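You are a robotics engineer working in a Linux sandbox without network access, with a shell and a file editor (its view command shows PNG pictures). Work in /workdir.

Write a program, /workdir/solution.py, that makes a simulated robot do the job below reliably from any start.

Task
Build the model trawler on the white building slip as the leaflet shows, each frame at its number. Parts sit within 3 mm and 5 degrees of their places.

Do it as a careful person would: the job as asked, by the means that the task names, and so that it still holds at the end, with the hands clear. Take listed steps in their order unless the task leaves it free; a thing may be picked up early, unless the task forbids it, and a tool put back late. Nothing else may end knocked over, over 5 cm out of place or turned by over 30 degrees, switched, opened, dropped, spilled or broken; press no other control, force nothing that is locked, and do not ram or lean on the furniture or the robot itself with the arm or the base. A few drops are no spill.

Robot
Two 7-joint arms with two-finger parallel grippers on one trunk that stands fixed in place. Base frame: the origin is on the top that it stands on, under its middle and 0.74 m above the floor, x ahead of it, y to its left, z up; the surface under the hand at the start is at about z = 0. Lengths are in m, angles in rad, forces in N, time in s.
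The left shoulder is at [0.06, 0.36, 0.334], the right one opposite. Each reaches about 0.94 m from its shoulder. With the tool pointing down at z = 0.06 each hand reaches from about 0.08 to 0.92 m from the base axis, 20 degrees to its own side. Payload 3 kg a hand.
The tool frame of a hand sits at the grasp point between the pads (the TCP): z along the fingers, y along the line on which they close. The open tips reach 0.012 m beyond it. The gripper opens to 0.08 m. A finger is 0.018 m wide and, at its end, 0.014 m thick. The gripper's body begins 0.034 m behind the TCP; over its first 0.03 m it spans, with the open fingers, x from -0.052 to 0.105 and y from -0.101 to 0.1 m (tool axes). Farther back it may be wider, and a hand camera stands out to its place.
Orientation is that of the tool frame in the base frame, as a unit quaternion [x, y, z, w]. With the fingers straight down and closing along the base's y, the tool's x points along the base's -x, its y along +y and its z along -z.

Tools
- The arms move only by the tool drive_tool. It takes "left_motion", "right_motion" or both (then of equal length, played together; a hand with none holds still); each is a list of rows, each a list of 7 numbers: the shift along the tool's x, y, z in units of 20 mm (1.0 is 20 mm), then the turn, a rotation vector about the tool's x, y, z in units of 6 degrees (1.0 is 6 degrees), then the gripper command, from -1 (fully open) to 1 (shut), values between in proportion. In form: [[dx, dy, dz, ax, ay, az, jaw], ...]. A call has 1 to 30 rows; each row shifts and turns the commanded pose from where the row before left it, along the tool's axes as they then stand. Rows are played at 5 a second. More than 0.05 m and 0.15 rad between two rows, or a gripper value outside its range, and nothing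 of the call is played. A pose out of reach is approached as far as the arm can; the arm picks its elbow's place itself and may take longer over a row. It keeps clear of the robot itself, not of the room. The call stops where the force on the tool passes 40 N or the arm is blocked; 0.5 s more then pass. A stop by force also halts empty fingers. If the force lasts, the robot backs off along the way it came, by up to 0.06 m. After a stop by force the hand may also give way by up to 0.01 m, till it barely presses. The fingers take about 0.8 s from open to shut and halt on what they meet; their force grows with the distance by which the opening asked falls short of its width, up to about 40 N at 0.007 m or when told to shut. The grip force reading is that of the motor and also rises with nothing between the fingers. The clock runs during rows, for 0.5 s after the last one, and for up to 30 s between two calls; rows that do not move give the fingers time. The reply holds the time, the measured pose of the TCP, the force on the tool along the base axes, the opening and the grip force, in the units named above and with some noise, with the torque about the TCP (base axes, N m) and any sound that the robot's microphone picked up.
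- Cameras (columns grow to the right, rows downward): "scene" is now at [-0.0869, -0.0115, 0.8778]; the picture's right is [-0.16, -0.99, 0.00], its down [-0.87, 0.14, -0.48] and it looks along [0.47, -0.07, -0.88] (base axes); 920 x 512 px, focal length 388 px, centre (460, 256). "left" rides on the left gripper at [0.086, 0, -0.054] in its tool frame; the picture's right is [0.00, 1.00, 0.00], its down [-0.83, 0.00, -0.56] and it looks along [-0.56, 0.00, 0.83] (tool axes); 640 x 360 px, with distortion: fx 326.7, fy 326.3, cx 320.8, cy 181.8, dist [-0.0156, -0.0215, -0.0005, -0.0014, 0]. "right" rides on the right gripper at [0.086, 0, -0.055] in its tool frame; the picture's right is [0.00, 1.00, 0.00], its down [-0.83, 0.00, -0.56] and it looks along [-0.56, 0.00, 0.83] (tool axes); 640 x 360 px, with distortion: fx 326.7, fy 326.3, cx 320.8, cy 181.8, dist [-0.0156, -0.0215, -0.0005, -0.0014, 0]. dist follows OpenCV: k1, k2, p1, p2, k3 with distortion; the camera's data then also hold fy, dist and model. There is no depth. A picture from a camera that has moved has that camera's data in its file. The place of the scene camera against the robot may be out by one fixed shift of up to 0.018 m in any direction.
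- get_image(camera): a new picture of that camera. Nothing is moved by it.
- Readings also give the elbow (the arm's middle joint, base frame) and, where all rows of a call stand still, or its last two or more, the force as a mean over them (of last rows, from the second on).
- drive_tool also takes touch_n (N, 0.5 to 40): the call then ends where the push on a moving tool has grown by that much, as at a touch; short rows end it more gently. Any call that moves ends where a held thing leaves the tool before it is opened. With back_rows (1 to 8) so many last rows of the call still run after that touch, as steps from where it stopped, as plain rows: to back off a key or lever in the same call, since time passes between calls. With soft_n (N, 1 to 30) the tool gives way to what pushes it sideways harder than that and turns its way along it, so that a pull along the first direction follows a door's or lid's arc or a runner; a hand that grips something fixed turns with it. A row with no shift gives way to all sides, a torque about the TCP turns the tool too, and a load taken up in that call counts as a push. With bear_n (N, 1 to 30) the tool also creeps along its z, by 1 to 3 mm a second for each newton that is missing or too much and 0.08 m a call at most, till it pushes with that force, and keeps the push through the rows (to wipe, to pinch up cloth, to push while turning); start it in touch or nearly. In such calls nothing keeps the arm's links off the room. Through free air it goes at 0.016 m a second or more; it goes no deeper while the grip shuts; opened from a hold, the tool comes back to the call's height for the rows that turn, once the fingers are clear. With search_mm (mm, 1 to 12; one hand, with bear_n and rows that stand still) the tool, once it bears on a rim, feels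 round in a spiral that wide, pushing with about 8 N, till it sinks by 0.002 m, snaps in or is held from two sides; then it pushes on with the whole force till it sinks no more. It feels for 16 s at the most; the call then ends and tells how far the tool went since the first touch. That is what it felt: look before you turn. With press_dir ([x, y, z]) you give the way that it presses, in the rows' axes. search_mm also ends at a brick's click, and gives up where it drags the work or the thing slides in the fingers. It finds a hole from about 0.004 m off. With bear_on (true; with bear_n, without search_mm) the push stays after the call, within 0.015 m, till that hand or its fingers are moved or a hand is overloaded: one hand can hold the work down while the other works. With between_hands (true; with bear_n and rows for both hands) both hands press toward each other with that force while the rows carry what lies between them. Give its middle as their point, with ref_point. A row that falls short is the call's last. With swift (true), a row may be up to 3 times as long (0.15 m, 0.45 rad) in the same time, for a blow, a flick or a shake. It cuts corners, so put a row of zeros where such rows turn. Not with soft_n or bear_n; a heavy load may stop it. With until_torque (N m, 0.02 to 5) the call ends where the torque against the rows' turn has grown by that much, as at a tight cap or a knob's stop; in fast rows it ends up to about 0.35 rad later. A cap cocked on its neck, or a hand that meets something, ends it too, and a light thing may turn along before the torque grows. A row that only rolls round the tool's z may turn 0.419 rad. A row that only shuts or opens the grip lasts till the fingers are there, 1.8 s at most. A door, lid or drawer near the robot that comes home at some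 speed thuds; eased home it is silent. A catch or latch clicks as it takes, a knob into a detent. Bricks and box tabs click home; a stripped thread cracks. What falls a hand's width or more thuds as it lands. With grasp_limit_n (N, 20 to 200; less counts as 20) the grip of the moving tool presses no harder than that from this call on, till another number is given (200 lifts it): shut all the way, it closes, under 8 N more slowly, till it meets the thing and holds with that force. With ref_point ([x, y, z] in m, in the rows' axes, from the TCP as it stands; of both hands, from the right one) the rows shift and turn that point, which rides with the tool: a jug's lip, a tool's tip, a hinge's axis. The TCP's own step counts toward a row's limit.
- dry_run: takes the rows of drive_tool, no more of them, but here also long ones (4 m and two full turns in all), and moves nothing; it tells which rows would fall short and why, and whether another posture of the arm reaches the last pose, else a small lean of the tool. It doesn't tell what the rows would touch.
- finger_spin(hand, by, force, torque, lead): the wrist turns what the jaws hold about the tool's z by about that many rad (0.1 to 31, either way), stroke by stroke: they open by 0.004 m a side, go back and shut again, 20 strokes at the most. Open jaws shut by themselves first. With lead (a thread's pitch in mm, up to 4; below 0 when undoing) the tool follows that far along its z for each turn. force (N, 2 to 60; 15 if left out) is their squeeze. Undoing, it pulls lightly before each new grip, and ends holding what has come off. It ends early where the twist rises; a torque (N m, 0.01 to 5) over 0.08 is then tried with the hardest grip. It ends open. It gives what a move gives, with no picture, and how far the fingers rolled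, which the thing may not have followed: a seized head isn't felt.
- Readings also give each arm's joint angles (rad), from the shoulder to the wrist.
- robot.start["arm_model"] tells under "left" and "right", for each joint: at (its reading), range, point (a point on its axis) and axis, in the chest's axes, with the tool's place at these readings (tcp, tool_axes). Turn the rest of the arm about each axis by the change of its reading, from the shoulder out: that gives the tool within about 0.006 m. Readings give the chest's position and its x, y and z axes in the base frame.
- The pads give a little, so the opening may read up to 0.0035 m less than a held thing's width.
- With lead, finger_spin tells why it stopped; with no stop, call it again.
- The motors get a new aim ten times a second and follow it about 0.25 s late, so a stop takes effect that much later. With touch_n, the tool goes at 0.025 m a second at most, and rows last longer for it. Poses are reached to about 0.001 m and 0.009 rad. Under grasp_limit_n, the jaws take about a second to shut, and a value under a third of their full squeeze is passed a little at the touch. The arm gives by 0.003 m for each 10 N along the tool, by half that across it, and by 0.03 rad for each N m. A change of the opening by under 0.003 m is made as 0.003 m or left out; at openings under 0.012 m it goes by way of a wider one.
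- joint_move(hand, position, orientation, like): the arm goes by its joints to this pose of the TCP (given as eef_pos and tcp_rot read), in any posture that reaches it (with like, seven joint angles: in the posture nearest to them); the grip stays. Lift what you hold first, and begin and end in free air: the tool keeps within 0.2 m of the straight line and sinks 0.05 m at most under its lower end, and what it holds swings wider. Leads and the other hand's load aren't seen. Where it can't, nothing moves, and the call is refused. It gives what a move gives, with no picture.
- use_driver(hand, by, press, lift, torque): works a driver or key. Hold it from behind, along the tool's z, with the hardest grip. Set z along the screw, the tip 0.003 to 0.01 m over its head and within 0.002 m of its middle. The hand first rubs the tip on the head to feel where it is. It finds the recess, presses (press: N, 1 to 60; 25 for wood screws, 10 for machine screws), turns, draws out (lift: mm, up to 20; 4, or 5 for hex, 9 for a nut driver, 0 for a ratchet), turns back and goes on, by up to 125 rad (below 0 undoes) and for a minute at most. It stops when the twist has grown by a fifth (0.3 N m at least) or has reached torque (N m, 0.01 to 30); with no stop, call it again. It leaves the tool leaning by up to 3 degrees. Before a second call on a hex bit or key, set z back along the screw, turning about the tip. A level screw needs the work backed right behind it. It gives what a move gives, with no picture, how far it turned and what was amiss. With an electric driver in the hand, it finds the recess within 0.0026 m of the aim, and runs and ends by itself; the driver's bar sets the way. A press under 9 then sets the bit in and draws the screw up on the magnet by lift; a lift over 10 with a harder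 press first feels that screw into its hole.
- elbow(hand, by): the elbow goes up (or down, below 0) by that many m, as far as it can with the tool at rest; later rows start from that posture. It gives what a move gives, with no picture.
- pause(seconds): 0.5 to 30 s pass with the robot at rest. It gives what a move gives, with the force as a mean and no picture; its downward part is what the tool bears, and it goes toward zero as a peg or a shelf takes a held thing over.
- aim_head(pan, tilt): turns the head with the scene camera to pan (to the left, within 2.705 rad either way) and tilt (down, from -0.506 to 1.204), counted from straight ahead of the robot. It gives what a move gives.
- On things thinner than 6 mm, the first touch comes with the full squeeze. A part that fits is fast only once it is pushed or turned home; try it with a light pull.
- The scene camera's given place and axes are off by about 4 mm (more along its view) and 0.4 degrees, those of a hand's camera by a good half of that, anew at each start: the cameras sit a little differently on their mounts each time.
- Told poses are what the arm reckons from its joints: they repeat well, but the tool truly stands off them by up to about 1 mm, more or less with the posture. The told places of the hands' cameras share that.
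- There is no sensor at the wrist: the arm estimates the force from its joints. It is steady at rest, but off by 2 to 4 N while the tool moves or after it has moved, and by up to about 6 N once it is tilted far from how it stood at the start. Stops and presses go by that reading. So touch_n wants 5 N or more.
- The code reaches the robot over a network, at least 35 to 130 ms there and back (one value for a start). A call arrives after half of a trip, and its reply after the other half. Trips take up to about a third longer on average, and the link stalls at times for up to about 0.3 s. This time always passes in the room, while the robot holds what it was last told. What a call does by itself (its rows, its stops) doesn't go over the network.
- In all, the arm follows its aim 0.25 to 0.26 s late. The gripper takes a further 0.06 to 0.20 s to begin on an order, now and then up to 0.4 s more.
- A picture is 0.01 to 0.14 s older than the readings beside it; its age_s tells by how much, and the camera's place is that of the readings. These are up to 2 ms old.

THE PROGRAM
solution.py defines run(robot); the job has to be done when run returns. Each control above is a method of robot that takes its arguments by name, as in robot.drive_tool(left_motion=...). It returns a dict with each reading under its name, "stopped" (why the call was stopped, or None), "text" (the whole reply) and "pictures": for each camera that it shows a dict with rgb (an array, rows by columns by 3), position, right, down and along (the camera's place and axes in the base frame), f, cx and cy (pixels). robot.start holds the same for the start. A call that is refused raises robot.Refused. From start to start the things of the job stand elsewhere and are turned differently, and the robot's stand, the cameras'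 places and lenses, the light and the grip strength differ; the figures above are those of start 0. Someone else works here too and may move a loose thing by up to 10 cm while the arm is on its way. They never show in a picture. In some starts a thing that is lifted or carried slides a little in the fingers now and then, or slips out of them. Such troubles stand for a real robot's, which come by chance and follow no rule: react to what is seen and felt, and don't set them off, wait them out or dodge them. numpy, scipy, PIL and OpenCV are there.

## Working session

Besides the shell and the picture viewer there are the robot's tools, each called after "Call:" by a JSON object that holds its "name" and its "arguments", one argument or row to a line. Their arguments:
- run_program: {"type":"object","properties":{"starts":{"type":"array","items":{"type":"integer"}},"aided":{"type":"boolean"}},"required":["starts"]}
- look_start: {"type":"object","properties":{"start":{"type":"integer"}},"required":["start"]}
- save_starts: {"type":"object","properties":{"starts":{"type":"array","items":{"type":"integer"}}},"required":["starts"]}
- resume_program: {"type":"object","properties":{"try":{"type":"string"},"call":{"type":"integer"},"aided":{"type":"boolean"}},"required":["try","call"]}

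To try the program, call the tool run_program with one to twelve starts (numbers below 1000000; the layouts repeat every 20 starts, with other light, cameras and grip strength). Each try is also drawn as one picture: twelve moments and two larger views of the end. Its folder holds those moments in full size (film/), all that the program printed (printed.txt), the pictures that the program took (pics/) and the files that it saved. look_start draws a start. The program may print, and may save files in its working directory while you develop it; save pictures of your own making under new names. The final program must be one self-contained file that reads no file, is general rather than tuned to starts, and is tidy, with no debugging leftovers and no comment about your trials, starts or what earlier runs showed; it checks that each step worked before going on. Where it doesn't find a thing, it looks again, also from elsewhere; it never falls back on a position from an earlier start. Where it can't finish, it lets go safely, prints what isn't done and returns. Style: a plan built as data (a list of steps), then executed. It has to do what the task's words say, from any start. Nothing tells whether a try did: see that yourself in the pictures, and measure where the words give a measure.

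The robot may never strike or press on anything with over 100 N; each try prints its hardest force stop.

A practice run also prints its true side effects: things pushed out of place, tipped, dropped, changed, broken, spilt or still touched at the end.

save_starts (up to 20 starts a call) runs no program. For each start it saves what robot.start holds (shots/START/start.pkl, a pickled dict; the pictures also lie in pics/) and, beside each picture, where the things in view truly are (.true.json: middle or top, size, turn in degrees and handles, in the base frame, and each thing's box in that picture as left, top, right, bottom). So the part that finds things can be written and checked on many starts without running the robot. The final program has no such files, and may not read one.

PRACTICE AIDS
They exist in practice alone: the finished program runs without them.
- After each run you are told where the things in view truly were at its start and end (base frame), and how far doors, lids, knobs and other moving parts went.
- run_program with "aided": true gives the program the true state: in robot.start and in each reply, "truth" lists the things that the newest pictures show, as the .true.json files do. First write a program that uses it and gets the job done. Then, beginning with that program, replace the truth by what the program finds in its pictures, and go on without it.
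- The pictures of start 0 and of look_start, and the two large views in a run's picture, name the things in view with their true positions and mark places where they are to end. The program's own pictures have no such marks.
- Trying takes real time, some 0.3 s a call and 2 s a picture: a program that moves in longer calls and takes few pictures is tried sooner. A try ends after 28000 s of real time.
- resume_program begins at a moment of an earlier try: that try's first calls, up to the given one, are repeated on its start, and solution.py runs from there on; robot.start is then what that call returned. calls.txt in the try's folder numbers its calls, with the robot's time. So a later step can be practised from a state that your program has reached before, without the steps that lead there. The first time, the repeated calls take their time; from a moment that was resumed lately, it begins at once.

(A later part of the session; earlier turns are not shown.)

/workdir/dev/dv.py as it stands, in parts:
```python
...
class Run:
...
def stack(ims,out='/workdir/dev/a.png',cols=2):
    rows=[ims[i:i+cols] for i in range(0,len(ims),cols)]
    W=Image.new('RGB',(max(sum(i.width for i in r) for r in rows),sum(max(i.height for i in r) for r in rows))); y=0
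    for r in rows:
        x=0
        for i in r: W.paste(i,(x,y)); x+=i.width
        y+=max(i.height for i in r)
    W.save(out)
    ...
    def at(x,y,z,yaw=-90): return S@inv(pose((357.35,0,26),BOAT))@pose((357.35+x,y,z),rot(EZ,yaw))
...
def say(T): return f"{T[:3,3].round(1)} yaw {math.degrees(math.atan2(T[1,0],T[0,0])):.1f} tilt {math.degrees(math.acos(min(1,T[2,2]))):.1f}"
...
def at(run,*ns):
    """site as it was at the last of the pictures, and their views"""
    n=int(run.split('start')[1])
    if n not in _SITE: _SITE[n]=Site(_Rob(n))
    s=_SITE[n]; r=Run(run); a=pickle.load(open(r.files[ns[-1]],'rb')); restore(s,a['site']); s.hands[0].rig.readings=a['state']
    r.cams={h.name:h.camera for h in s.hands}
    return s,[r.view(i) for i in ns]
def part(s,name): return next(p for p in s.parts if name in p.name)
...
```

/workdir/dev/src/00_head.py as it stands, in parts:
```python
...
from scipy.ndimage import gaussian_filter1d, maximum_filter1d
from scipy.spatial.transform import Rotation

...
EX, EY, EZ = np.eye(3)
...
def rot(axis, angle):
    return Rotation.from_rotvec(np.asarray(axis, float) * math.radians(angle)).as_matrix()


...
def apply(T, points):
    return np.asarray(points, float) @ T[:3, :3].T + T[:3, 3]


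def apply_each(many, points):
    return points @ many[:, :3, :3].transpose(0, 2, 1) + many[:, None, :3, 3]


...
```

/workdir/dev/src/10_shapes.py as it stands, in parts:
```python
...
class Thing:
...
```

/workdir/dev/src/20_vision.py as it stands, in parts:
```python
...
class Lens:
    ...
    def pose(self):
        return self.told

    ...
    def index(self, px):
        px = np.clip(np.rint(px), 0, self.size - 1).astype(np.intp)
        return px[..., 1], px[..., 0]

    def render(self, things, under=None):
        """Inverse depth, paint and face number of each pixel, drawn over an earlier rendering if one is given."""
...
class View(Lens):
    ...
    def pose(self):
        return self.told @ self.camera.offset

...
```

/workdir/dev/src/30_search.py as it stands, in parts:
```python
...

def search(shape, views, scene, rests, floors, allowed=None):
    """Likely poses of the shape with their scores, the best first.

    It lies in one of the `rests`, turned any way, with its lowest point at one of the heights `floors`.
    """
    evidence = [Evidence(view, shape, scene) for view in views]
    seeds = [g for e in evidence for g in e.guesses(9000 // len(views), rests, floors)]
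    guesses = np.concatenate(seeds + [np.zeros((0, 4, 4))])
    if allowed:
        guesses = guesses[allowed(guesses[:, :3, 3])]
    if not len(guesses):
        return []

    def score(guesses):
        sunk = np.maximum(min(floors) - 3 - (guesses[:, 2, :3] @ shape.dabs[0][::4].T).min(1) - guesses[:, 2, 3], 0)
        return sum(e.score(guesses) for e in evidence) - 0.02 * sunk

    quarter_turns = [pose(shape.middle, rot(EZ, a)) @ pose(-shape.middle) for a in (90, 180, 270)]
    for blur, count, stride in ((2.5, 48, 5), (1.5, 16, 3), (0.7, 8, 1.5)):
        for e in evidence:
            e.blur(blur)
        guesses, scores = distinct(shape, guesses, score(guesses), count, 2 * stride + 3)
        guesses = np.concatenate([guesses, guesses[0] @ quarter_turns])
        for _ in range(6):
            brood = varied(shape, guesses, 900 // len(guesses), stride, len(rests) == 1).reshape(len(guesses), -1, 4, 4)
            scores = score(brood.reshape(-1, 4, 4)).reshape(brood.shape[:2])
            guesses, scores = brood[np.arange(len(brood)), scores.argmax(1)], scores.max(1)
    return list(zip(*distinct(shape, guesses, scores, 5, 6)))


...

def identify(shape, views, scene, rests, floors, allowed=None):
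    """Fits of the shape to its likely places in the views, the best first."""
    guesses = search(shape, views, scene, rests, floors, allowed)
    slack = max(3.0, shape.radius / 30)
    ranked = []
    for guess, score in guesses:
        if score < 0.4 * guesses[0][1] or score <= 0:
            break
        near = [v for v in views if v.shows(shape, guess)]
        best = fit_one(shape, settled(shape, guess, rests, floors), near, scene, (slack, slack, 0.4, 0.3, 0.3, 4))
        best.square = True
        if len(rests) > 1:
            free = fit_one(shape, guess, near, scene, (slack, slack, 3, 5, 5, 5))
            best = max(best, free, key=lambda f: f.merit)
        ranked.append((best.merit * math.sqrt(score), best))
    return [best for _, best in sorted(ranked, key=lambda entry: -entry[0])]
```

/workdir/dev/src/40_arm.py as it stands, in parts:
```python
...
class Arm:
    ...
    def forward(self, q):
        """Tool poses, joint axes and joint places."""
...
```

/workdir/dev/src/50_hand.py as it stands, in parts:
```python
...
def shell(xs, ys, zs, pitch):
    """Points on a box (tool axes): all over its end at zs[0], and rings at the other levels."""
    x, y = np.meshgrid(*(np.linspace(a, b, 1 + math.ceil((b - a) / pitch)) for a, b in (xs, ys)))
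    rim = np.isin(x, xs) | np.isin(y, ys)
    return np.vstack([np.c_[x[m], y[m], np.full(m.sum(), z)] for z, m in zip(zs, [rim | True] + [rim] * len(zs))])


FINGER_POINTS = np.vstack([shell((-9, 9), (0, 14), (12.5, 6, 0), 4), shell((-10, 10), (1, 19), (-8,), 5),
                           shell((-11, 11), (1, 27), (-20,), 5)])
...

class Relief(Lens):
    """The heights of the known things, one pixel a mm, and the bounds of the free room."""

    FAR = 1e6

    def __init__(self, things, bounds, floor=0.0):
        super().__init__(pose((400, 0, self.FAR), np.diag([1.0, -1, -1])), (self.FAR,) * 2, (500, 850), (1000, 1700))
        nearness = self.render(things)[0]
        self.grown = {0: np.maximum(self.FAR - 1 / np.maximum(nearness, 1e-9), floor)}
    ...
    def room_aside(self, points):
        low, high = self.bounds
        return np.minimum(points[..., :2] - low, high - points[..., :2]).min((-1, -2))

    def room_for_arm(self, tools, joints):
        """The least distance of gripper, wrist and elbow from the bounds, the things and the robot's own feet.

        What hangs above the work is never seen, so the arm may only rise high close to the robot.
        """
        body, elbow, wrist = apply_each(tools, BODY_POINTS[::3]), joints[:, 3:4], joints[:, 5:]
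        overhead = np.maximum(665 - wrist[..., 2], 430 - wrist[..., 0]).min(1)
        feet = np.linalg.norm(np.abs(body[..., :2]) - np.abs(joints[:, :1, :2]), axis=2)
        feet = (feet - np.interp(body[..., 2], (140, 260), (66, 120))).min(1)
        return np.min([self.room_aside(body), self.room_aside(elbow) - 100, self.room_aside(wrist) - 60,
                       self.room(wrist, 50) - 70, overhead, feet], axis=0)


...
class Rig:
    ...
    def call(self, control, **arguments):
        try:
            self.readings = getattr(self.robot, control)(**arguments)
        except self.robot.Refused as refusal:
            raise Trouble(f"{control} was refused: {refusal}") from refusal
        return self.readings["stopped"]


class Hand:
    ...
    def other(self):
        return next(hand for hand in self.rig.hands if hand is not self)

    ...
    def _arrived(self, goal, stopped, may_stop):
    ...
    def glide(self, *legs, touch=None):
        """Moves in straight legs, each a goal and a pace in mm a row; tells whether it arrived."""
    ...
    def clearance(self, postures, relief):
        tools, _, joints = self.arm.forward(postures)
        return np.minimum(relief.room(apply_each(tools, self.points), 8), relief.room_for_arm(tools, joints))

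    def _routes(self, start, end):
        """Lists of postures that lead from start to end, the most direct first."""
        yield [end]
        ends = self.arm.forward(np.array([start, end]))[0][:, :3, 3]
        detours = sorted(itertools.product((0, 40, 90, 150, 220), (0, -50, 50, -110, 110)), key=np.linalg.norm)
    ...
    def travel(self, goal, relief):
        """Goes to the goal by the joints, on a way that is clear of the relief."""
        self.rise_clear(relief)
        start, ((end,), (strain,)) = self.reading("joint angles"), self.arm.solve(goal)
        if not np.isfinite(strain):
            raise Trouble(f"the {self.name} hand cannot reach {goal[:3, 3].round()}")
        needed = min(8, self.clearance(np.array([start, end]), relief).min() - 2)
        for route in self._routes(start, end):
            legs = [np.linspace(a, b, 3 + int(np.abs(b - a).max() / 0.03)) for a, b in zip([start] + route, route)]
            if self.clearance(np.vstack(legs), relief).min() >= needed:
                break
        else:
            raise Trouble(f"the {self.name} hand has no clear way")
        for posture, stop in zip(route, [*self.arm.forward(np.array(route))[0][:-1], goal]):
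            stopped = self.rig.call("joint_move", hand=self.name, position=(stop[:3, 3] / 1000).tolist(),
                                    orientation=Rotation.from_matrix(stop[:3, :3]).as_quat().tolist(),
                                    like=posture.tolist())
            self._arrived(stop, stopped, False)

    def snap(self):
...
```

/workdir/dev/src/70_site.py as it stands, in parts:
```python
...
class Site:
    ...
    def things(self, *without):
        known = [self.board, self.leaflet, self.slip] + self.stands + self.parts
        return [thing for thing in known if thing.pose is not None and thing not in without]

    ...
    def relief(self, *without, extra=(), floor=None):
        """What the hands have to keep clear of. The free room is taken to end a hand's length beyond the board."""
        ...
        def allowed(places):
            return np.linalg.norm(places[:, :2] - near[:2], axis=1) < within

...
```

```bash
cd /workdir/dev; cat debug.py dv.py fake.py lg.py
```

```text
# ================= development hooks (not part of the final program)
import pickle as _pk, time as _tm, sys as _sys, traceback as _tb
np.set_printoptions(precision=2,suppress=True,linewidth=200)
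_D={'n':0,'calls':0,'log':None,'site':None,'truth':[],'quiet':0,'t':0}
def _log(*a):
    if _D['log'] is None: _D['log']=open('log.txt','w')
    print(f"#{_D['calls']} t{_D['t']:.0f}",*a,file=_D['log'],flush=True)
def _say(T): return f"{T[:3,3].round(1)} yaw {math.degrees(math.atan2(T[1,0],T[0,0])):.1f} tilt {math.degrees(math.acos(min(1,abs(T[2,2])))):.1f}"
def _fs(f): return f"s{f.support:.2f} m{f.match:.2f} n{f.points}"
def _wrap(owner,name,after=None,before=None):
    f=owner[name] if isinstance(owner,dict) else getattr(owner,name)
    def g(*a,**k):
        if before: before(*a,**k)
        r=f(*a,**k)
        if after: after(r,*a,**k)
        return r
    if isinstance(owner,dict): owner[name]=g
    else: setattr(owner,name,g)
_G=globals()
def _name(shape):
    s=_D['site']
    return next((getattr(t,'name',n) for t,n in [(s.board,'board'),(s.slip,'slip'),(s.leaflet,'leaflet')]+[(p,'') for p in s.parts] if t.shape is shape),'?')
def _state(s):
    return dict(poses=[t.pose for t in (s.board,s.leaflet,s.slip)],hull=s.hull,surveyed=s.surveyed,parts=[{k:v for k,v in vars(p).items() if k in('pose','sure','placed')} for p in s.parts],
        stands=[(next(i for i,p in enumerate(s.parts) if p.stand is t.shape),t.pose) for t in s.stands],
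        hands=[dict(offset=h.camera.offset,casts=h.camera.casts[:6],aim=h.aim,asked=h.asked,load=s.parts.index(h.load) if h.load else None,held=h.held,width=h.width) for h in s.hands])
def _restore(s,d):
    for t,T in zip((s.board,s.leaflet,s.slip),d['poses']): t.pose=T
    s.hull,s.surveyed=d['hull'],d['surveyed']; s.stands=[Thing(s.parts[i].stand,T) for i,T in d['stands']]
    for p,v in zip(s.parts,d['parts']): vars(p).update(v)
    for h,v in zip(s.hands,d['hands']):
        h.camera.offset,h.camera.casts,h.aim,h.asked,h.held,h.width=v['offset'],list(v['casts']),v['aim'],v['asked'],v['held'],v['width']; h.load=None if v['load'] is None else s.parts[v['load']]
def _snap(self):
    a=self.rig.robot.get_image(camera=self.name); _D['calls']+=1; _D['truth']=a.get('truth',[])
    why=[f.name for f in _tb.extract_stack()[:-1] if f.name not in('g','look','look_around','<listcomp>')][-1]
    p=dict(a['pictures'][self.name]); p['png']=cv2.imencode('.png',np.asarray(p.pop('rgb'),np.uint8))[1]
    _pk.dump(dict(pictures={self.name:p},truth=_D['truth'],state={k:v for k,v in self.rig.readings.items() if k not in('pictures','truth')},site=_state(_D['site']),call=_D['calls']),open(f"{_D['n']:03d}_{self.name}_{why}.pkl",'wb'))
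    _log('SNAP',_D['n'],self.name,why,_truths()); _D['n']+=1
    return View(a['pictures'][self.name],self.camera,self.pose,self.opening)
def _truths():
    p=_D.get('part'); out=''
    if p is None or p.pose is None: return out
    for q in dict.fromkeys([p,_D['site'].parts[0]]):
        c=apply(q.pose,q.shape.middle); ts=[t for t in _D['truth'] if q.name.split()[0 if 'frame' in q.name or 'deck' in q.name else -1] in t['name']]
        if ts:
            t=min(ts,key=lambda t:np.linalg.norm(np.array(t['centre'])*1000-c)); out+=f" TRUE {q.name} d{(np.array(t['centre'])*1000-c).round(1)} yaw {t.get('yaw')} tilt {t.get('tilt',0)}"
    return out
def _called(r,rig,control,**k): _D['calls']+=1; _D['t']=rig.readings['time_s']; _D['last']=control[0]+('T' if 'touch_n' in k else 'S' if 'search_mm' in k else '')
def _arr(h,goal,stopped,may): _log(' ',_D['last'],h.name[0],goal[:3,3].round(1),'err',(h.pose-goal)[:3,3].round(1),rotvec((h.pose@inv(goal))[:3,:3]).round(1),'F',h.reading('contact_force'),f'w{h.opening:.1f}',(stopped or '')[20:70])
def _fit(r,things,views,scene,frame,*a,**k):
    if not _D['quiet']: _log('  FIT',_name(things[0].shape) if len(things)==1 else 'hull',_fs(r),'d',r.change,_say(r.pose))
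def _q(*a,**k): _D['quiet']=1; _D['t0']=_tm.process_time()
def _ident(r,shape,*a,**k): _D['quiet']=0; _log('IDENT',_name(shape),f"{_tm.process_time()-_D['t0']:.1f}s",' | '.join(_fs(f)+' '+_say(f.pose) for f in r[:3]))
def _step(site,step):
    _D['part']=step.arguments[0] if step.arguments and isinstance(step.arguments[0],Part) else None
    _log('=== STEP',step.title); _pk.dump(_state(site),open(f"state_{_D['calls']:03d}.pk",'wb'))
def _tr(self,*a): Exception.__init__(self,*a); _log('!!TROUBLE',*a)
def _hook():
    Hand.snap=_snap; Trouble.__init__=_tr
    _wrap(Rig,'call',_called); _wrap(Hand,'_arrived',before=_arr); _wrap(_G,'fit',_fit); _wrap(_G,'identify',_ident,_q); _wrap(_G,'carry_out',before=_step)
    _wrap(Hand,'grip',lambda r,h,*a:_log('  grip',a,f'{h.opening:.1f}',h.reading('grip_force'),'F',h.reading('contact_force')))
    _wrap(Site,'__init__',lambda r,s,*a:_D.update(site=s))
    _wrap(_G,'calibrate',lambda r,c,*a:_log('CAL',c.offset[:3,3],_say(r[0]),r[1]))
    _wrap(_G,'plan_move',lambda m,s,p,g,*a,**k:_log('PLAN',p.name,_say(p.pose),m and f"{m.hand.name} cost {m.cost:.2f} at {m.grasp.tool[:3,3]} x {m.grasp.tool[:3,0]} z {m.grasp.tool[:3,2]} twin {m.twin[0,0]:.1f} open {m.opening} {m.release}"))
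    for n in ('insert','is_seated','check_hold'): _wrap(_G,n,lambda r,*a,n=n,**k:_log(n.upper(),r))
"""dev helpers: load the sources, recorded pictures, overlays"""
import glob,pickle,time,os,sys
for f in sorted(glob.glob('/workdir/dev/src/*.py')): exec(compile(open(f).read(),f,'exec'))
from PIL import Image,ImageDraw
from scipy.spatial import cKDTree
np.set_printoptions(precision=2,suppress=True,linewidth=170)
RUNS='/workdir/runs/'
class Run:
    def __init__(s,name,cams=None):
        s.name=name; s.files=sorted(glob.glob(RUNS+name+'/[0-9]*.pkl')); s.cams=cams or {'left':Camera(),'right':Camera()}; s.cache={}
    def find(s,pat): return [i for i,f in enumerate(s.files) if pat in os.path.basename(f)]
    def view(s,i):
        if isinstance(i,str): i=s.find(i)[0]
        if i not in s.cache:
            a=pickle.load(open(s.files[i],'rb')); h=list(a['pictures'])[0]; st=a['state']
            if 'png' in a['pictures'][h]: a['pictures'][h]['rgb']=cv2.imdecode(a['pictures'][h]['png'],1)
            v=View(a['pictures'][h],s.cams[h],pose(np.array(st[h+'_eef_pos'])*1000,Rotation.from_quat(st[h+'_tcp_rot']).as_matrix()),st[h+'_width']*1000)
            v.name=os.path.basename(s.files[i])[:-4]; v.hand=h; v.truth=a.get('truth',[]); v.state=st; v.site=a.get('site'); v.call=a.get('call'); s.cache[i]=v
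        return s.cache[i]
def overlay(v,things,scene=(),scale=3,crop=True,pad=25,gamma=0.7,size=None):
    L=v.render(list(scene)+list(things)); pts=np.concatenate([v.pixels(v.edge_points(t,L)[0]) for t in things])
    lo,hi=np.array([0,0]),v.size
    if crop is True and len(pts): lo=np.maximum(pts.min(0)-pad,0).astype(int); hi=np.minimum(pts.max(0)+pad,v.size).astype(int)
    elif crop is not True and crop: lo,hi=np.array(crop[:2]),np.array(crop[2:])
    if size: scale=min(size[0]/(hi-lo)[0],size[1]/(hi-lo)[1])
    im=((v.rgb[lo[1]:hi[1],lo[0]:hi[0]]/255)**gamma*255).astype(np.uint8)
    I=Image.fromarray(im).resize(tuple(((hi-lo)*scale).astype(int)),Image.BICUBIC); d=ImageDraw.Draw(I)
    for x,y in (pts-lo+0.5)*scale: d.ellipse([x-0.9,y-0.9,x+0.9,y+0.9],fill=(255,0,255))
    I=I.rotate(180); ImageDraw.Draw(I).text((2,2),getattr(v,'name',''),fill=(255,255,0)); return I
def stack(ims,out='/workdir/dev/a.png',cols=2):
    rows=[ims[i:i+cols] for i in range(0,len(ims),cols)]
    W=Image.new('RGB',(max(sum(i.width for i in r) for r in rows),sum(max(i.height for i in r) for r in rows))); y=0
    for r in rows:
        x=0
        for i in r: W.paste(i,(x,y)); x+=i.width
        y+=max(i.height for i in r)
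    W.save(out)
BOAT=rot(EZ,-90)
YCS={'start0':0,'start1':0,'start2':100,'start3':100,'start5':100,'start7':100,'start9':100,'start13':-100,'start15':-50}
def calib(r,say=False):
    yc=r.yc=YCS[r.name.split('_')[1]]; r.slip={}; f='/workdir/dev/cal_'+r.name+'.pk'
    for h in r.cams:
        vs=[r.view(i) for i in (r.find(h+'_over')+r.find(h+'_cal'))[:8]]
        if os.path.exists(f) and not say: r.cams[h].offset,r.slip[h]=pickle.load(open(f,'rb'))[h]; continue
        t=time.time(); r.slip[h],s=calibrate(r.cams[h],vs,Thing(slip_shape(),pose((357,yc,26),BOAT)),[])
        o=r.cams[h].offset; print(r.name,h,o[:3,3],np.radians(rotvec(o[:3,:3]))*1000,'slip',r.slip[h][:3,3],rotvec(r.slip[h][:3,:3]@BOAT.T),round(s,2),r.cams[h].cast,round(time.time()-t,1))
    pickle.dump({h:(r.cams[h].offset,r.slip[h]) for h in r.cams},open(f,'wb'))
    r.cache.clear(); return r

def nominal(S):
    """parts at their start places, from the slip pose S"""
    def at(x,y,z,yaw=-90): return S@inv(pose((357.35,0,26),BOAT))@pose((357.35+x,y,z),rot(EZ,yaw))
    P={'slip':Thing(slip_shape(),S),'keel':Thing(keel_shape(),at(-88,0,70))}
    for k,(x,y) in {1:(0,260),2:(-60,-280),3:(120,260),4:(60,-280),5:(-60,260),6:(0,-280),7:(60,260)}.items(): P['f%d'%k]=Thing(frame_shape(k-1),at(x,y,60,0))
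    P['s0']=Thing(stringer_shape(),at(-140,-145,20)); P['s1']=Thing(stringer_shape(),at(-140,125,20))
    P['aft']=Thing(aft_deck_shape(),at(118,73.8,10)); P['fore']=Thing(fore_deck_shape(),at(118,-79.7,10)); P['mast']=Thing(mast_shape(),at(130,-325,72))
    return P
def others(P,*n): return [t for k,t in P.items() if k not in n]
def edge_cost(v,things,under):
    L=v.render(things,under)
    p,a,pa,pb=(np.concatenate(x) for x in zip(*(v.edge_points(t,L) for t in things)))
    if len(p)<3: return np.zeros(0)
    sl,sc=v.profiles(v.pixels(p),a,pa,pb,4)
    pk=np.pad((sl[:,1:-1]>=sl[:,:-2])&(sl[:,1:-1]>sl[:,2:]),((0,0),(1,1))); pl=np.arange(sl.shape[1])/2-4
    k=np.clip((sc*pk/(1+(pl/1.5)**2)).argmax(1),1,len(pl)-2); r=np.arange(len(k))
    f=pl[k]+np.clip((sl[r,k+1]-sl[r,k-1])/(4*(2*sl[r,k]-sl[r,k-1]-sl[r,k+1])+1e-9),-.3,.3)
    return np.minimum(1,3*sc[r,k])*pk[r,k]/(1+(f/1.0)**2)
def tune(make,x,cases,steps=(1,0.5,0.25),spread=(1.5,1.5,0.3,0.2,0.2,1.5),free=None):
    """cases: [pose, views, scene]"""
    x=dict(x); U=[[v.render(c[2]) for v in c[1]] for c in cases]
    def val(x):
        s=make(**x); return np.concatenate([edge_cost(v,[Thing(s,c[0])],u) for c,us in zip(cases,U) for v,u in zip(c[1],us)]).mean()
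    for st in steps:
        if spread:
            for c in cases: c[0]=fit([Thing(make(**x),c[0])],c[1],c[2],c[0],spread,(5,3)).pose
        b=val(x)
        for k in free or x:
            for d in (st,-st):
                ok=False
                while True:
                    y=dict(x); y[k]+=d; c=val(y)
                    if c>b+2e-4: x,b,ok=y,c,True
                    else: break
                if ok: break
        print(round(b,3),x)
    return x
ALL=['004_start0','006_start3','007_start1','009_start2','009_start5','009_start7','009_start9','009_start13','009_start15']
def stands(P):
    return {'st_'+k:Thing({'k':KEEL_STAND,'f':FRAME_STAND,'s':STRINGER_STAND,'m':MAST_STAND}[k[0]],t.pose) for k,t in P.items() if k not in('slip','aft','fore','wh')}
import json
def true_wh(n):
    t=[t for c in('scene','right','left') for t in json.load(open(f'/workdir/shots/{n%20}/pics/000_{c}.true.json'))['things'] if 'wheelhouse' in t['name']]
    return t[0] if t else None
def say(T): return f"{T[:3,3].round(1)} yaw {math.degrees(math.atan2(T[1,0],T[0,0])):.1f} tilt {math.degrees(math.acos(min(1,T[2,2]))):.1f}"
def err(shape,A,B): return cKDTree(apply(A,shape.table[0])).query(apply(B,shape.table[0]))[0].max()
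class _Rob:
    def __init__(s,n): s.start=pickle.load(open(f'/workdir/shots/{n%20}/start.pkl','rb'))
def restore(s,d):
    for t,T in zip((s.board,s.leaflet,s.slip),d['poses']): t.pose=T
    s.hull,s.surveyed=d['hull'],d['surveyed']; s.stands=[Thing(s.parts[i].stand,T) for i,T in d['stands']]
    for p,v in zip(s.parts,d['parts']): vars(p).update(v)
    for h,v in zip(s.hands,d['hands']):
        h.camera.offset,h.camera.casts,h.aim,h.asked,h.held,h.width=v['offset'],list(v['casts']),v['aim'],v['asked'],v['held'],v['width']; h.load=None if v['load'] is None else s.parts[v['load']]
_SITE={}
def at(run,*ns):
    """site as it was at the last of the pictures, and their views"""
    n=int(run.split('start')[1])
    if n not in _SITE: _SITE[n]=Site(_Rob(n))
    s=_SITE[n]; r=Run(run); a=pickle.load(open(r.files[ns[-1]],'rb')); restore(s,a['site']); s.hands[0].rig.readings=a['state']
    r.cams={h.name:h.camera for h in s.hands}
    return s,[r.view(i) for i in ns]
def part(s,name): return next(p for p in s.parts if name in p.name)
def raw(v): 
    I=Image.fromarray(((v.rgb/255)**0.8*255).astype(np.uint8)).rotate(180); ImageDraw.Draw(I).text((2,2),v.name,fill=(255,255,0)); return I
"""kinematic stand-in for the robot: pictures are drawn from the models; checks code paths and planning only"""
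from dv import *
exec(open('/workdir/dev/debug.py').read().replace("_G=globals()","import dv; _G=vars(dv)"))
class Fake:
    class Refused(Exception): pass
    def __init__(s,n,tweak=None):
        st=s.start=pickle.load(open(f'/workdir/shots/{n}/start.pkl','rb')); s.st={k:v for k,v in st.items() if k!='pictures'}
        tr={t['name']:t for c in('scene','right','left') for t in json.load(open(f'/workdir/shots/{n}/pics/000_{c}.true.json'))['things'] if t['centre'][2]<0.3}
        yc=tr['building slip']['centre'][1]*1000; P=nominal(pose((357.35,yc,26),BOAT)); w=tr['trawler wheelhouse']
        R=rot(EZ,w['yaw'])@rot(EY,-w['tilt']); P['wh']=Thing(wheelhouse_shape(),pose(np.array(w['centre'])*1000-2*R[:,2],R))
        s.P=P; s.fixed=list(stands(P).values())+[Thing(board_shape(),shifted(P['slip'].pose,(0,-10,-16))),Thing(leaflet_shape(),pose((tr['leaflet']['centre'][0]*1000-96,tr['leaflet']['centre'][1]*1000,0),rot(EY,28)))]
        if tweak: tweak(P)
        s.arm={h:Arm(st['arm_model'][h],pose((0,0,334.1))) for h in('left','right')}; s.held={}
        s.T={h:pose(np.array(st[h+'_eef_pos'])*1000,Rotation.from_quat(st[h+'_tcp_rot']).as_matrix()) for h in s.arm}
        c=[np.mean(p[:2],0).tolist()+[(p[3]+2*p[4])/3] for p in PAINTS.values()]+[[0,0,-0.45]]; c=np.array(c); l=np.c_[c[:,0],0*c[:,0],c[:,1]]
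        s.col=220*np.exp(l-l.mean(1,keepdims=True)+c[:,2:])
    def _set(s,h,T,q):
        s.T[h]=T; s.st=dict(s.st); s.st.update({h+'_eef_pos':T[:3,3]/1000,h+'_tcp_rot':Rotation.from_matrix(T[:3,:3]).as_quat(),h+'_joint angles':q,'stopped':None})
        if h in s.held: s.held[h][0].pose=T@s.held[h][1]
        return s.st
    def joint_move(s,hand,position,orientation,like):
        s.st['time_s']+=0.8+np.abs(np.array(like)-s.st[hand+'_joint angles']).max()/0.75
        return s._set(hand,pose(np.array(position)*1000,Rotation.from_quat(orientation).as_matrix()),like)
    def pause(s,seconds): return s.st
    def drive_tool(s,**k):
        h='left' if 'left_motion' in k else 'right'; T=s.T[h]; rows=k[h+'_motion']; assert len(rows)<=30; s.st['time_s']+=0.5+0.2*len(rows)
        for r in rows: assert np.linalg.norm(r[:3])<2.5 and np.linalg.norm(r[3:6])<1.43 and abs(r[6])<=1; T=T@nudge(np.array(r[:6])*[20,20,20,6,6,6])
        w=(1-r[6])*40
        if w==0 and h not in s.held:
            for t in s.P.values():
                p=apply(inv(T)@t.pose,np.vstack([(lambda g:g[lies_on(g,c,n)])(grid_over(c,n,900)) for c,n,_ in t.shape.faces if np.linalg.norm(area_vector(c))>1])) if np.linalg.norm(t.pose[:3,3]-T[:3,3])<t.shape.radius+30 else np.zeros((0,3))
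                p=p[(abs(p[:,0])<9)&(abs(p[:,2]-3)<9)&(abs(p[:,1])<s.st[h+'_width']*500)]
                if len(p): s.held[h]=(t,inv(T)@t.pose,np.ptp(p[:,1]))
        if w>0 and h in s.held:
            t=s.held.pop(h)[0]
            if t in (s.P['s0'],s.P['s1']) and 80<t.pose[2,3]<95: t.pose[2,3]=81
        s.st[h+'_width']=(s.held[h][2] if h in s.held else w)/1000
        q,c=s.arm[h].solve(T,np.array(s.st[h+'_joint angles']))
        if not np.isfinite(c[0]): print('ROWS OUT OF REACH',h,T[:3,3])
        return s._set(h,T,q[0])
    def get_image(s,camera):
        C=s.T[camera]@pose(LENS_PLACE,np.c_[EY,np.cross(LENS_AXIS,EY),LENS_AXIS]); L=Lens(C,(980.,980.),(961,541),(1920,1080))
        L.fingers=[Thing(FINGER,s.T[h]@pose(R=rot(EZ,t))@pose((0,s.st[h+'_width']*500,0))) for t in(0,180) for h in s.T]
        th=list(s.P.values())+s.fixed; n,p,f=L.render(th); N=np.vstack([EZ]+[t.shape.table[2]@t.pose[:3,:3].T for t in L.fingers+th])
        p[f==0]=PAINT_NO['white']; rgb=np.float32(s.col)[p]*np.float32(0.8+N@[0.1,0.06,0.25])[f][...,None]
        rgb=cv2.GaussianBlur(cv2.resize(rgb,(640,360),interpolation=cv2.INTER_AREA),(0,0),0.7)+RNG.normal(size=(360,640,1))
        return {'pictures':{camera:dict(rgb=rgb.clip(0,255).astype(np.uint8),position=C[:3,3]/1000,right=C[:3,0],down=C[:3,1],along=C[:3,2],f=980/3,cx=320,cy=180)}}
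if __name__=='__main__':
    n=int(sys.argv[1]); d=f'/tmp/fake{n}'; os.system(f'rm -rf {d}; mkdir {d}'); os.chdir(d); _hook(); F=Fake(n); t=time.time(); dv.run(F); print(time.time()-t,F.st['time_s'])
"""compact digest of a run's log: lg.py run [from-step-substring] [to]"""
import sys,re
L=open(f'/workdir/runs/{sys.argv[1]}/log.txt').read().split('\n'); why=''; out=[]
sq=lambda s:re.sub(r'\s+',' ',s).replace('[ ','[').replace(' ]',']')
def r1(s): return '['+' '.join(f'{float(x):.1f}' for x in s.split())+']'
for l in L:
    l=sq(l); m=re.match(r'#(\d+) t(\d+) (.*)',l)
    if not m: continue
    c,t,x=m.groups()
    if x.startswith('=== STEP'): out.append(f'\n#{c} {x[9:].replace("seat the ","")}:')
    elif x.startswith('SNAP'): why=x.split()[3]; n=x.split()[1]
    elif x.startswith('PLAN'):
        m=re.search(r'(left|right) cost (\S+)',x); out.append(m.group(1)[0]+m.group(2) if m else 'NOPLAN')
    elif x.startswith('FIT'):
        m=re.match(r'FIT (.*) s(\S+) m(\S+) n(\d+) d \[(.*?)\]',x); bad=float(m.group(2))<0.55 or float(m.group(3))<0.5
        if why in('seat',) or bad: out.append(f"{why[:2]}{n}({m.group(2)[1:]},{m.group(3)[1:]}){r1(m.group(5))}"+('?' if bad else ''))
    elif re.match('d[TS] ',x) and (why!='take' or 'force' in x):
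        m=re.search(r'err \[(.*?)\]',x); out.append(x[1]+(m.group(1).split()[2] if x[1]=='T' else ''))
    elif x.startswith('!!'): out.append(x.replace('TROUBLE',''))
    elif x.endswith('False'): out.append(x.split()[0]+'=no')
print(' '.join(out))
```

```bash
cd /workdir; ls runs; ls runs/011_start1 | head -30; ls runs/011_start1/film; cat runs/011_start1/printed.txt | tail -20; cd dev; python3 lg.py 011_start1
```

```text
002_start1
003_start0
004_start0
005_start0
006_start3
007_start1
008_start1
009_start13
009_start15
009_start2
009_start5
009_start7
009_start9
010_start5
011_start1
011_start13
011_start16
011_start5
012_start0
000_left_find_slip.pkl
001_left_calibrate.pkl
002_left_calibrate.pkl
003_left_calibrate.pkl
004_left_calibrate.pkl
005_left_survey.pkl
006_left_survey.pkl
007_right_calibrate.pkl
008_right_calibrate.pkl
009_right_calibrate.pkl
010_right_calibrate.pkl
011_right_survey.pkl
012_right_survey.pkl
013_right_take.pkl
014_right_seat.pkl
015_right_install.pkl
016_right_take.pkl
017_right_seat.pkl
018_right_install.pkl
019_left_take.pkl
020_left_seat.pkl
021_left_install.pkl
022_left_take.pkl
023_left_seat.pkl
024_left_install.pkl
025_right_take.pkl
026_right_seat.pkl
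027_right_install.pkl
028_right_take.pkl
029_right_seat.pkl
00_0s.png
01_18s.png
02_73s.png
03_92s.png
04_132s.png
05_162s.png
06_203s.png
07_259s.png
08_326s.png
09_386s.png
10_475s.png
11_532s.png
seat the mast: the mast does not sit in its place
seat the mast: the mast cannot be gripped as it lies
seat the mast: the mast cannot be gripped as it lies
seat the mast: the mast cannot be gripped as it lies
Not done: seat the mast; take the hands away

#0 survey the table: 
#29 keel: r0.00 se14(.89,.97)[0.3 0.3 -0.4 0.1 -0.1 -0.0] se14(.98,.90)[0.2 -0.4 -0.3 0.0 0.0 0.1] T2.1 
#43 frame 1: r1.55 se17(.80,.96)[0.6 0.8 -1.0 0.1 0.6 -0.0] CHECK_HOLD=no se17(.79,.99)[-0.5 0.1 0.2 -0.4 -0.0 0.1] T25. S 
#58 frame 2: l1.87 se20(.75,.66)[0.5 0.1 -0.5 -0.4 0.4 0.1] se20(.81,.91)[-0.1 -0.1 0.4 -0.2 -0.0 -0.1] T25.5 S 
#77 frame 3: l0.85 se23(.81,.95)[1.3 -0.3 -1.0 0.0 0.5 0.2] CHECK_HOLD=no se23(.82,.90)[-0.5 0.1 0.4 0.1 0.0 -0.1] T1.9 
#98 frame 4: r1.28 se26(.92,.97)[1.2 0.5 -1.2 0.0 0.5 -0.1] CHECK_HOLD=no se26(.78,.93)[-0.8 -0.1 0.3 0.3 -0.0 0.2] T25. S 
#115 frame 5: r1.31 se29(.90,.93)[0.6 0.6 -0.9 0.1 0.2 0.0] se29(.72,.93)[0.1 -0.3 0.3 0.1 -0.0 0.1] T25.7 S 
#132 frame 6: l2.15 se32(.92,.98)[0.8 0.2 -0.9 0.0 0.6 0.2] CHECK_HOLD=no se32(.65,.85)[-0.7 -0.4 0.2 -0.6 0.0 -0.2] T25.8 S 
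#150 frame 7: l0.86 se35(.74,.92)[1.5 0.4 -1.5 -0.1 0.7 0.2] CHECK_HOLD=no se35(.68,.87)[-1.4 -0.1 0.3 0.1 -0.0 -0.1] T25.3 S 
#166 port stringer: l1.13 se38(.85,.94)[0.6 0.0 1.4 -0.0 1.8 0.2] CHECK_HOLD=no se38(.79,.94)[-0.5 -0.2 0.3 -0.2 -0.0 -0.1] T0.6 
#183 starboard stringer: r0.40 se41(.88,.92)[-0.0 0.2 0.5 -0.0 0.1 0.0] se41(.61,.87)[0.1 -0.7 0.1 -0.4 -0.0 0.0] T1.1 
#200 aft deck: r0.53 se44(.70,.82)[0.0 0.2 -0.1 -0.0 -0.1 0.1] se44(.77,.56)[-0.1 0.1 0.1 0.8 0.0 0.0] T1.5 
#215 fore deck: r1.61 se47(.62,.88)[-0.1 0.3 0.9 -0.0 -1.0 -0.1] CHECK_HOLD=no se47(.64,.70)[0.4 0.0 -0.2 0.5 0.0 0.1] T1.4 
#231 wheelhouse: r1.03 se50(.68,.75)[-0.5 0.2 -0.0 -0.0 -1.1 0.0] se50(.65,.86)[0.2 -0.3 -0.0 -0.2 0.0 0.1] T1.7 
#245 mast: r0.50 se53(.57,.88)[0.2 0.4 -0.4 -0.2 -0.6 -0.0] se53(.61,.89)[-0.4 -0.8 -0.2 -0.5 0.0 0.0] T16.8 T16.8 T16.8 T16.9 T16.8 T16.8 T16.6 INSERT=no se54(.65,.88)[-0.8 0.2 -0.7 0.0 -3.0 0.0] CHECK_HOLD=no se54(.62,.89)[-0.3 -0.6 -0.2 0.7 0.0 0.0] T16.6 T16.5 T16.3 T0.5 in55(.49,.47)[-0.9 -0.4 -0.1 2.7 -0.0 0.0]? in55(.13,.05)[-1.1 -0.5 0.2 0.8 -0.7 0.1]? IS_SEATED=no in57(.13,.06)[0.0 2.0 -0.2 0.9 0.5 0.1]? IS_SEATED=no !! the mast does not sit in its place NOPLAN !! the mast cannot be gripped as it lies NOPLAN !! the mast cannot be gripped as it lies NOPLAN !! the mast cannot be gripped as it lies
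```

View /workdir/runs/011_start1/film/10_475s.png

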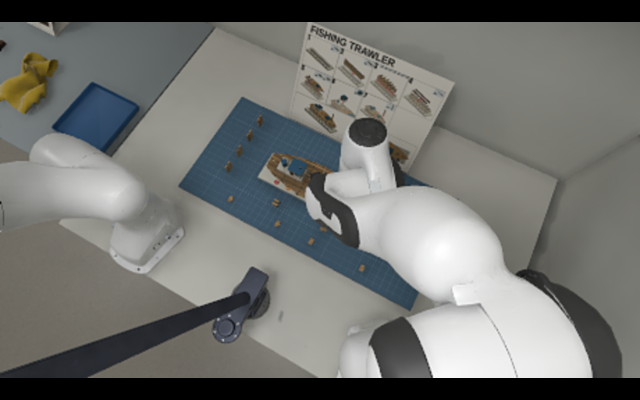

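```bash
cd /workdir/dev; cp -r src src_old1; python3 - <<'EOF'
import re
def sub(f,a,b,n=1):
    s=open(f).read(); assert s.count(a)>=1,(f,a); s=s.replace(a,b) if n==0 else s.replace(a,b,n); open(f,'w').write(s)
f='src/50_hand.py'
s=open(f).read()
i=s.index('FINGER_POINTS = '); j=s.index('LENS_PLACE, ')
s=s[:i]+'''FINGER_BOXES = [((-9, 9), (0, 14), (12.5, 6, 0, -7), 4), ((-10, 10), (1, 19), (-8, -19), 5),
                ((-11, 11), (1, 27), (-20, -34), 5)]
BODY_BOXES = [((-22, 22), (-102, 102), (-34, -49), 11), ((-31, 31), (-102, 102), (-50, -75, -100), 13),
              ((-52, -30), (-17, 17), (-44, -83), 11), ((72, 108), (-14, 14), (-48, -82), 10),
              ((30, 72), (-14, 14), (-55, -82), 10), ((-45, 45), (-45, 45), (-110, -155, -200), 23)]
FINGER_POINTS, BODY_POINTS = (np.vstack([shell(*box) for box in boxes]) for boxes in (FINGER_BOXES, BODY_BOXES))
'''+s[j:]
open(f,'w').write(s)
sub(f,'''class Relief(Lens):''','''def room_by_gripper(points, opening):
    """How far each set of points (tool axes) stays from the gripper."""
    folded = np.stack([points[..., 0], np.abs(points[..., 1]) - opening / 2, points[..., 2]], -1)
    rooms = []
    for boxes, places in ((BODY_BOXES, points), (FINGER_BOXES, folded)):
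        for box in boxes:
            low, high = np.array([(min(span), max(span)) for span in box[:3]]).T
            rooms.append(np.maximum(low - places, places - high).max(-1).min(-1))
    return np.min(rooms, axis=0)


class Relief(Lens):''')
sub(f,"self.room_aside(elbow) - 100","self.room_aside(elbow) - 85")
sub(f,'''        tools, _, joints = self.arm.forward(postures)
        return np.minimum(relief.room(apply_each(tools, self.points), 8), relief.room_for_arm(tools, joints))
''','''        tools, _, joints = self.arm.forward(postures)
        points = apply_each(tools, self.points)
        room = np.minimum(relief.room(points, 8), relief.room_for_arm(tools, joints))
        if self.load or not self.other.load:
            return room
        return np.minimum(room, KDTree(apply(self.other.pose, self.other.points)).query(points[:, ::5])[0].min(1) - 20)
''')
sub(f,'''        for posture, stop in zip(route, [*self.arm.forward(np.array(route))[0][:-1], goal]):
            stopped = self.rig.call("joint_move", hand=self.name, position=(stop[:3, 3] / 1000).tolist(),
                                    orientation=Rotation.from_matrix(stop[:3, :3]).as_quat().tolist(),
                                    like=posture.tolist())
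            self._arrived(stop, stopped, False)
''','''        for leg, stop in zip(legs, [*self.arm.forward(np.array(route))[0][:-1], goal]):
            self._swing(leg, stop)

    def _swing(self, postures, goal):
        """Goes through the postures by the joints, or by rows where the robot refuses that."""
        try:
            stopped = self.rig.call("joint_move", hand=self.name, position=(goal[:3, 3] / 1000).tolist(),
                                    orientation=Rotation.from_matrix(goal[:3, :3]).as_quat().tolist(),
                                    like=postures[-1].tolist())
        except Trouble:
            for stop in [*self.arm.forward(postures)[0][8:-1:8], goal]:
                self.glide((stop, 20))
        else:
            self._arrived(goal, stopped, False)
''')
sub('src/00_head.py',"from scipy.spatial.transform","from scipy.spatial import KDTree\nfrom scipy.spatial.transform")
f='src/30_search.py'
sub(f,'''def search(shape, views, scene, rests, floors, allowed=None):''','''def search(shape, views, scene, rests, floors, allowed):''')
sub(f,'''    if allowed:
        guesses = guesses[allowed(guesses[:, :3, 3])]
''','''    guesses = guesses[allowed(guesses)]
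''')
sub(f,"for e in evidence) - 0.02 * sunk","for e in evidence) - 0.02 * sunk - 9.0 * ~allowed(guesses)")
sub(f,'''def identify(shape, views, scene, rests, floors, allowed=None):''','''def anywhere(guesses):
    return np.ones(len(guesses), bool)


def identify(shape, views, scene, rests, floors, allowed=anywhere):''')
EOF
grep -n "refused" ../runs/011_start5/log.txt | head -3; grep -n "IDENT" ../runs/011_start16/log.txt | head -20 | cut -c1-260
```

```text
391:#256 t489 !!TROUBLE joint_move was refused: it found no way there; nothing moved
394:#257 t490 !!TROUBLE joint_move was refused: it found no way there; nothing moved
396:#257 t490 !!TROUBLE joint_move was refused: it found no way there; nothing moved
5:#3 t5 IDENT slip 0.5s s0.79 m0.84 n700 [356.1  53.2  26.1] yaw -90.1 tilt 0.1
6:#3 t5 IDENT board 0.5s s0.89 m0.74 n307 [358.3  37.1  10. ] yaw -90.1 tilt 0.2 | s0.30 m0.79 n380 [289.2  84.5  10. ] yaw -81.1 tilt 0.0 | s0.27 m0.75 n336 [339.7  34.1  10. ] yaw -84.4 tilt 0.0
7:#3 t5 IDENT leaflet 0.3s s0.64 m0.70 n151 [546.7  42.2   1.5] yaw -1.1 tilt 28.0 | s0.65 m0.71 n152 [546.5  42.    1.5] yaw -0.9 tilt 28.0 | s0.60 m0.70 n152 [546.3  42.3   1.5] yaw -0.9 tilt 28.0
36:#29 t42 IDENT board 3.5s s0.79 m0.70 n2486 [356.7  39.8  10.3] yaw -89.9 tilt 0.2 | s0.79 m0.70 n2517 [356.7  39.7  10.3] yaw -89.9 tilt 0.1 | s0.79 m0.70 n2521 [356.6  39.8  10.3] yaw 90.1 tilt 0.2
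37:#29 t42 IDENT leaflet 1.6s s0.62 m0.68 n766 [543.5  39.3   1.4] yaw -0.1 tilt 28.0 | s0.56 m0.69 n694 [543.6  39.5   1.4] yaw -0.1 tilt 28.0 | s0.55 m0.69 n728 [543.9  39.5   1.4] yaw -0.0 tilt 28.0
38:#29 t42 IDENT keel 3.1s s0.67 m0.92 n1367 [268.6  29.9  70. ] yaw 90.0 tilt 0.0 | s0.66 m0.92 n1372 [268.6  30.   70. ] yaw 90.1 tilt 0.0 | s0.68 m0.93 n1346 [268.6  50.1  69.7] yaw -89.9 tilt 0.2
39:#29 t42 IDENT port stringer 1.9s s0.73 m0.87 n477 [216.1 175.   21.5] yaw -90.4 tilt 2.7 | s0.72 m0.87 n480 [216.1 175.4  21.4] yaw 89.6 tilt 2.5 | s0.63 m0.79 n492 [217.  -95.1  20. ] yaw 90.1 tilt 0.1
40:#29 t42 IDENT starboard stringer 2.0s s0.63 m0.81 n491 [217.  -95.4  20. ] yaw -89.9 tilt 0.1 | s0.63 m0.81 n495 [217.  -95.5  20.1] yaw 90.1 tilt 0.1 | s0.40 m0.60 n462 [214.4 -94.5  22.1] yaw -90.0 tilt 87.6
41:#29 t42 IDENT fore deck 3.2s s0.62 m0.82 n1117 [475.  -30.6  10. ] yaw -89.8 tilt 0.0 | s0.62 m0.81 n1115 [475.  -30.7  10. ] yaw -89.8 tilt 0.1 | s0.61 m0.82 n1113 [475.  -30.4  10. ] yaw -89.8 tilt 0.0
42:#29 t42 IDENT aft deck 4.0s s0.68 m0.82 n1545 [475.3 122.7  10. ] yaw -90.2 tilt 0.0 | s0.68 m0.82 n1549 [475.4 122.7  10. ] yaw -90.2 tilt 0.0 | s0.68 m0.82 n1543 [475.3 122.7  10. ] yaw -90.2 tilt 0.0
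43:#29 t42 IDENT frame 4 1.8s s0.60 m0.88 n407 [ 417.8 -230.1   60. ] yaw 179.8 tilt 0.1 | s0.60 m0.88 n406 [ 417.8 -230.2   60. ] yaw -0.2 tilt 0.1 | s0.60 m0.88 n406 [ 417.8 -230.2   60. ] yaw 179.8 tilt 0.1
44:#29 t42 IDENT frame 3 2.0s s0.74 m0.84 n391 [476.8 308.3  61.7] yaw -0.3 tilt 0.7 | s0.70 m0.83 n386 [475.9 308.4  62.6] yaw -179.8 tilt 0.4 | s0.64 m0.84 n392 [477.5 308.3  60.3] yaw 179.6 tilt 0.1
45:#29 t42 IDENT frame 5 1.5s s0.71 m0.70 n291 [296.4 309.9  62.7] yaw -0.2 tilt 0.1 | s0.69 m0.70 n292 [296.4 309.8  62.7] yaw 179.8 tilt 0.4 | s0.67 m0.69 n287 [296.3 310.8  62.7] yaw -0.3 tilt 0.5
46:#29 t42 IDENT frame 2 1.8s s0.50 m0.79 n369 [ 297.2 -229.9   60. ] yaw 179.9 tilt 0.0 | s0.49 m0.80 n367 [ 297.2 -230.1   60. ] yaw -0.1 tilt 0.0 | s0.49 m0.79 n369 [ 297.2 -229.9   60. ] yaw -0.1 tilt 0.0
47:#29 t42 IDENT mast 2.3s s0.45 m0.72 n241 [ 486.5 -276.4   72.1] yaw 108.9 tilt 0.1 | s0.51 m0.73 n246 [ 486.3 -276.5   73.2] yaw -167.4 tilt 2.3 | s0.50 m0.73 n247 [ 486.3 -276.5   72.7] yaw 21.9 tilt 2.4
48:#29 t42 IDENT frame 6 1.7s s0.50 m0.80 n333 [ 357.5 -230.3   60. ] yaw 0.2 tilt 0.0 | s0.48 m0.79 n335 [ 357.6 -230.    60. ] yaw -180.0 tilt 0.0 | s0.16 m0.24 n112 [ 391.  -210.9    8. ] yaw -125.7 tilt 90.0
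49:#29 t42 IDENT frame 1 1.4s s0.61 m0.72 n241 [356.7 309.   60.2] yaw 1.2 tilt 0.0 | s0.62 m0.72 n240 [356.9 308.9  60.2] yaw -179.3 tilt 0.0
50:#29 t42 IDENT wheelhouse 1.9s s0.51 m0.50 n361 [ 536.6 -282.    27.1] yaw -114.3 tilt 0.0 | s0.52 m0.50 n367 [ 536.7 -282.1   27.1] yaw -115.6 tilt 0.0 | s0.46 m0.32 n331 [ 534.3 -281.2   29.4] yaw -22.2 tilt 4.9
51:#29 t42 IDENT frame 7 1.2s s0.53 m0.50 n220 [417.4 308.6  60.1] yaw 0.5 tilt 0.0 | s0.53 m0.49 n219 [417.2 308.7  60.2] yaw -178.5 tilt 0.0
```

```bash
cd /workdir/dev; export OMP_NUM_THREADS=1 OPENBLAS_NUM_THREADS=1; cat > y1.py <<'EOF'
from dv import *
def mis(views,scene,thing):
    return np.array([np.minimum(np.take_along_axis(v.misfit,v.render(scene+[thing])[1][None].astype(np.intp),0),5).sum(dtype=float) for v in views])
for run in ['011_start16','011_start1','011_start5','011_start13']:
    s,vs=at(run,*range(14)); vs=vs[:13]
    for name,alts in (('keel',[pose((10,0,0),rot(EZ,180))@pose((-10,0,0))]),('wheel',[pose(R=rot(EZ,a)) for a in(90,180,270)])):
        p=part(s,name); sc=[t for t in s.things(p) if t not in s.stands]; b=mis(vs,sc,p)
        print(run,name,say(p.pose))
        for A in alts: print('   ',(mis(vs,sc,Thing(p.shape,p.pose@A))-b).round().astype(int))
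EOF
python3 y1.py
```

```text
011_start16 keel [268.6  29.9  70. ] yaw 90.0 tilt 0.0
    [ -998    79  -666  -433 -6136  -597  -464  -280  -885  -558 -6699  -722  -940]
011_start16 wheel [ 536.6 -282.    27.1] yaw -114.3 tilt 0.0
    [584   0   0   0   0   0   0   0   0   0   0 887 392]
    [1014    0    0    0    0    0    0    0    0    0    0  893  507]
    [561   0   0   0   0   0   0   0   0   0   0 938 358]
011_start1 keel [268.8   0.3  70. ] yaw -90.1 tilt 0.1
    [ 868  108  836  527 6557  438  675 1344  646  721 6765  857  748]
011_start1 wheel [ 502.3 -276.6   27.1] yaw -130.7 tilt 0.0
    [801 277   0   0   0   0   0 441   0   0   0 854 779]
    [1176  740    0    0    0    0    0  527    0    0    0  685 1129]
    [866 568   0   0   0   0   0 507   0   0   0 731 686]
011_start5 keel [269.1 100.   70.3] yaw -90.2 tilt 0.1
    [ 877  171  790  648 6156  193  602  175  618  428 6741  -17  164]
011_start5 wheel [ 370.7 -287.5   27. ] yaw 54.1 tilt 0.0
    [1197    0    0    0    0  544  462    0    0    0    0    0    0]
    [1544    0    0    0    0  601  698    0    0    0    0    0    0]
    [1186    0    0    0    0  522  435    0    0    0    0    0    0]
011_start13 keel [ 268.8 -100.1   70.1] yaw -90.0 tilt 0.1
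    [ 580  139  589  413 7149  663  481  607  661  673 6662  679  819]
011_start13 wheel [ 477.7 -505.5   23.7] yaw 147.7 tilt 14.4
    [   0    0    0    0    0    0    0    0    0    0    0  564 1164]
    [  0   0   0   0   0   0   0   0   0   0   0 377 756]
    [   0    0    0    0    0    0    0    0    0    0    0  510 1101]
```

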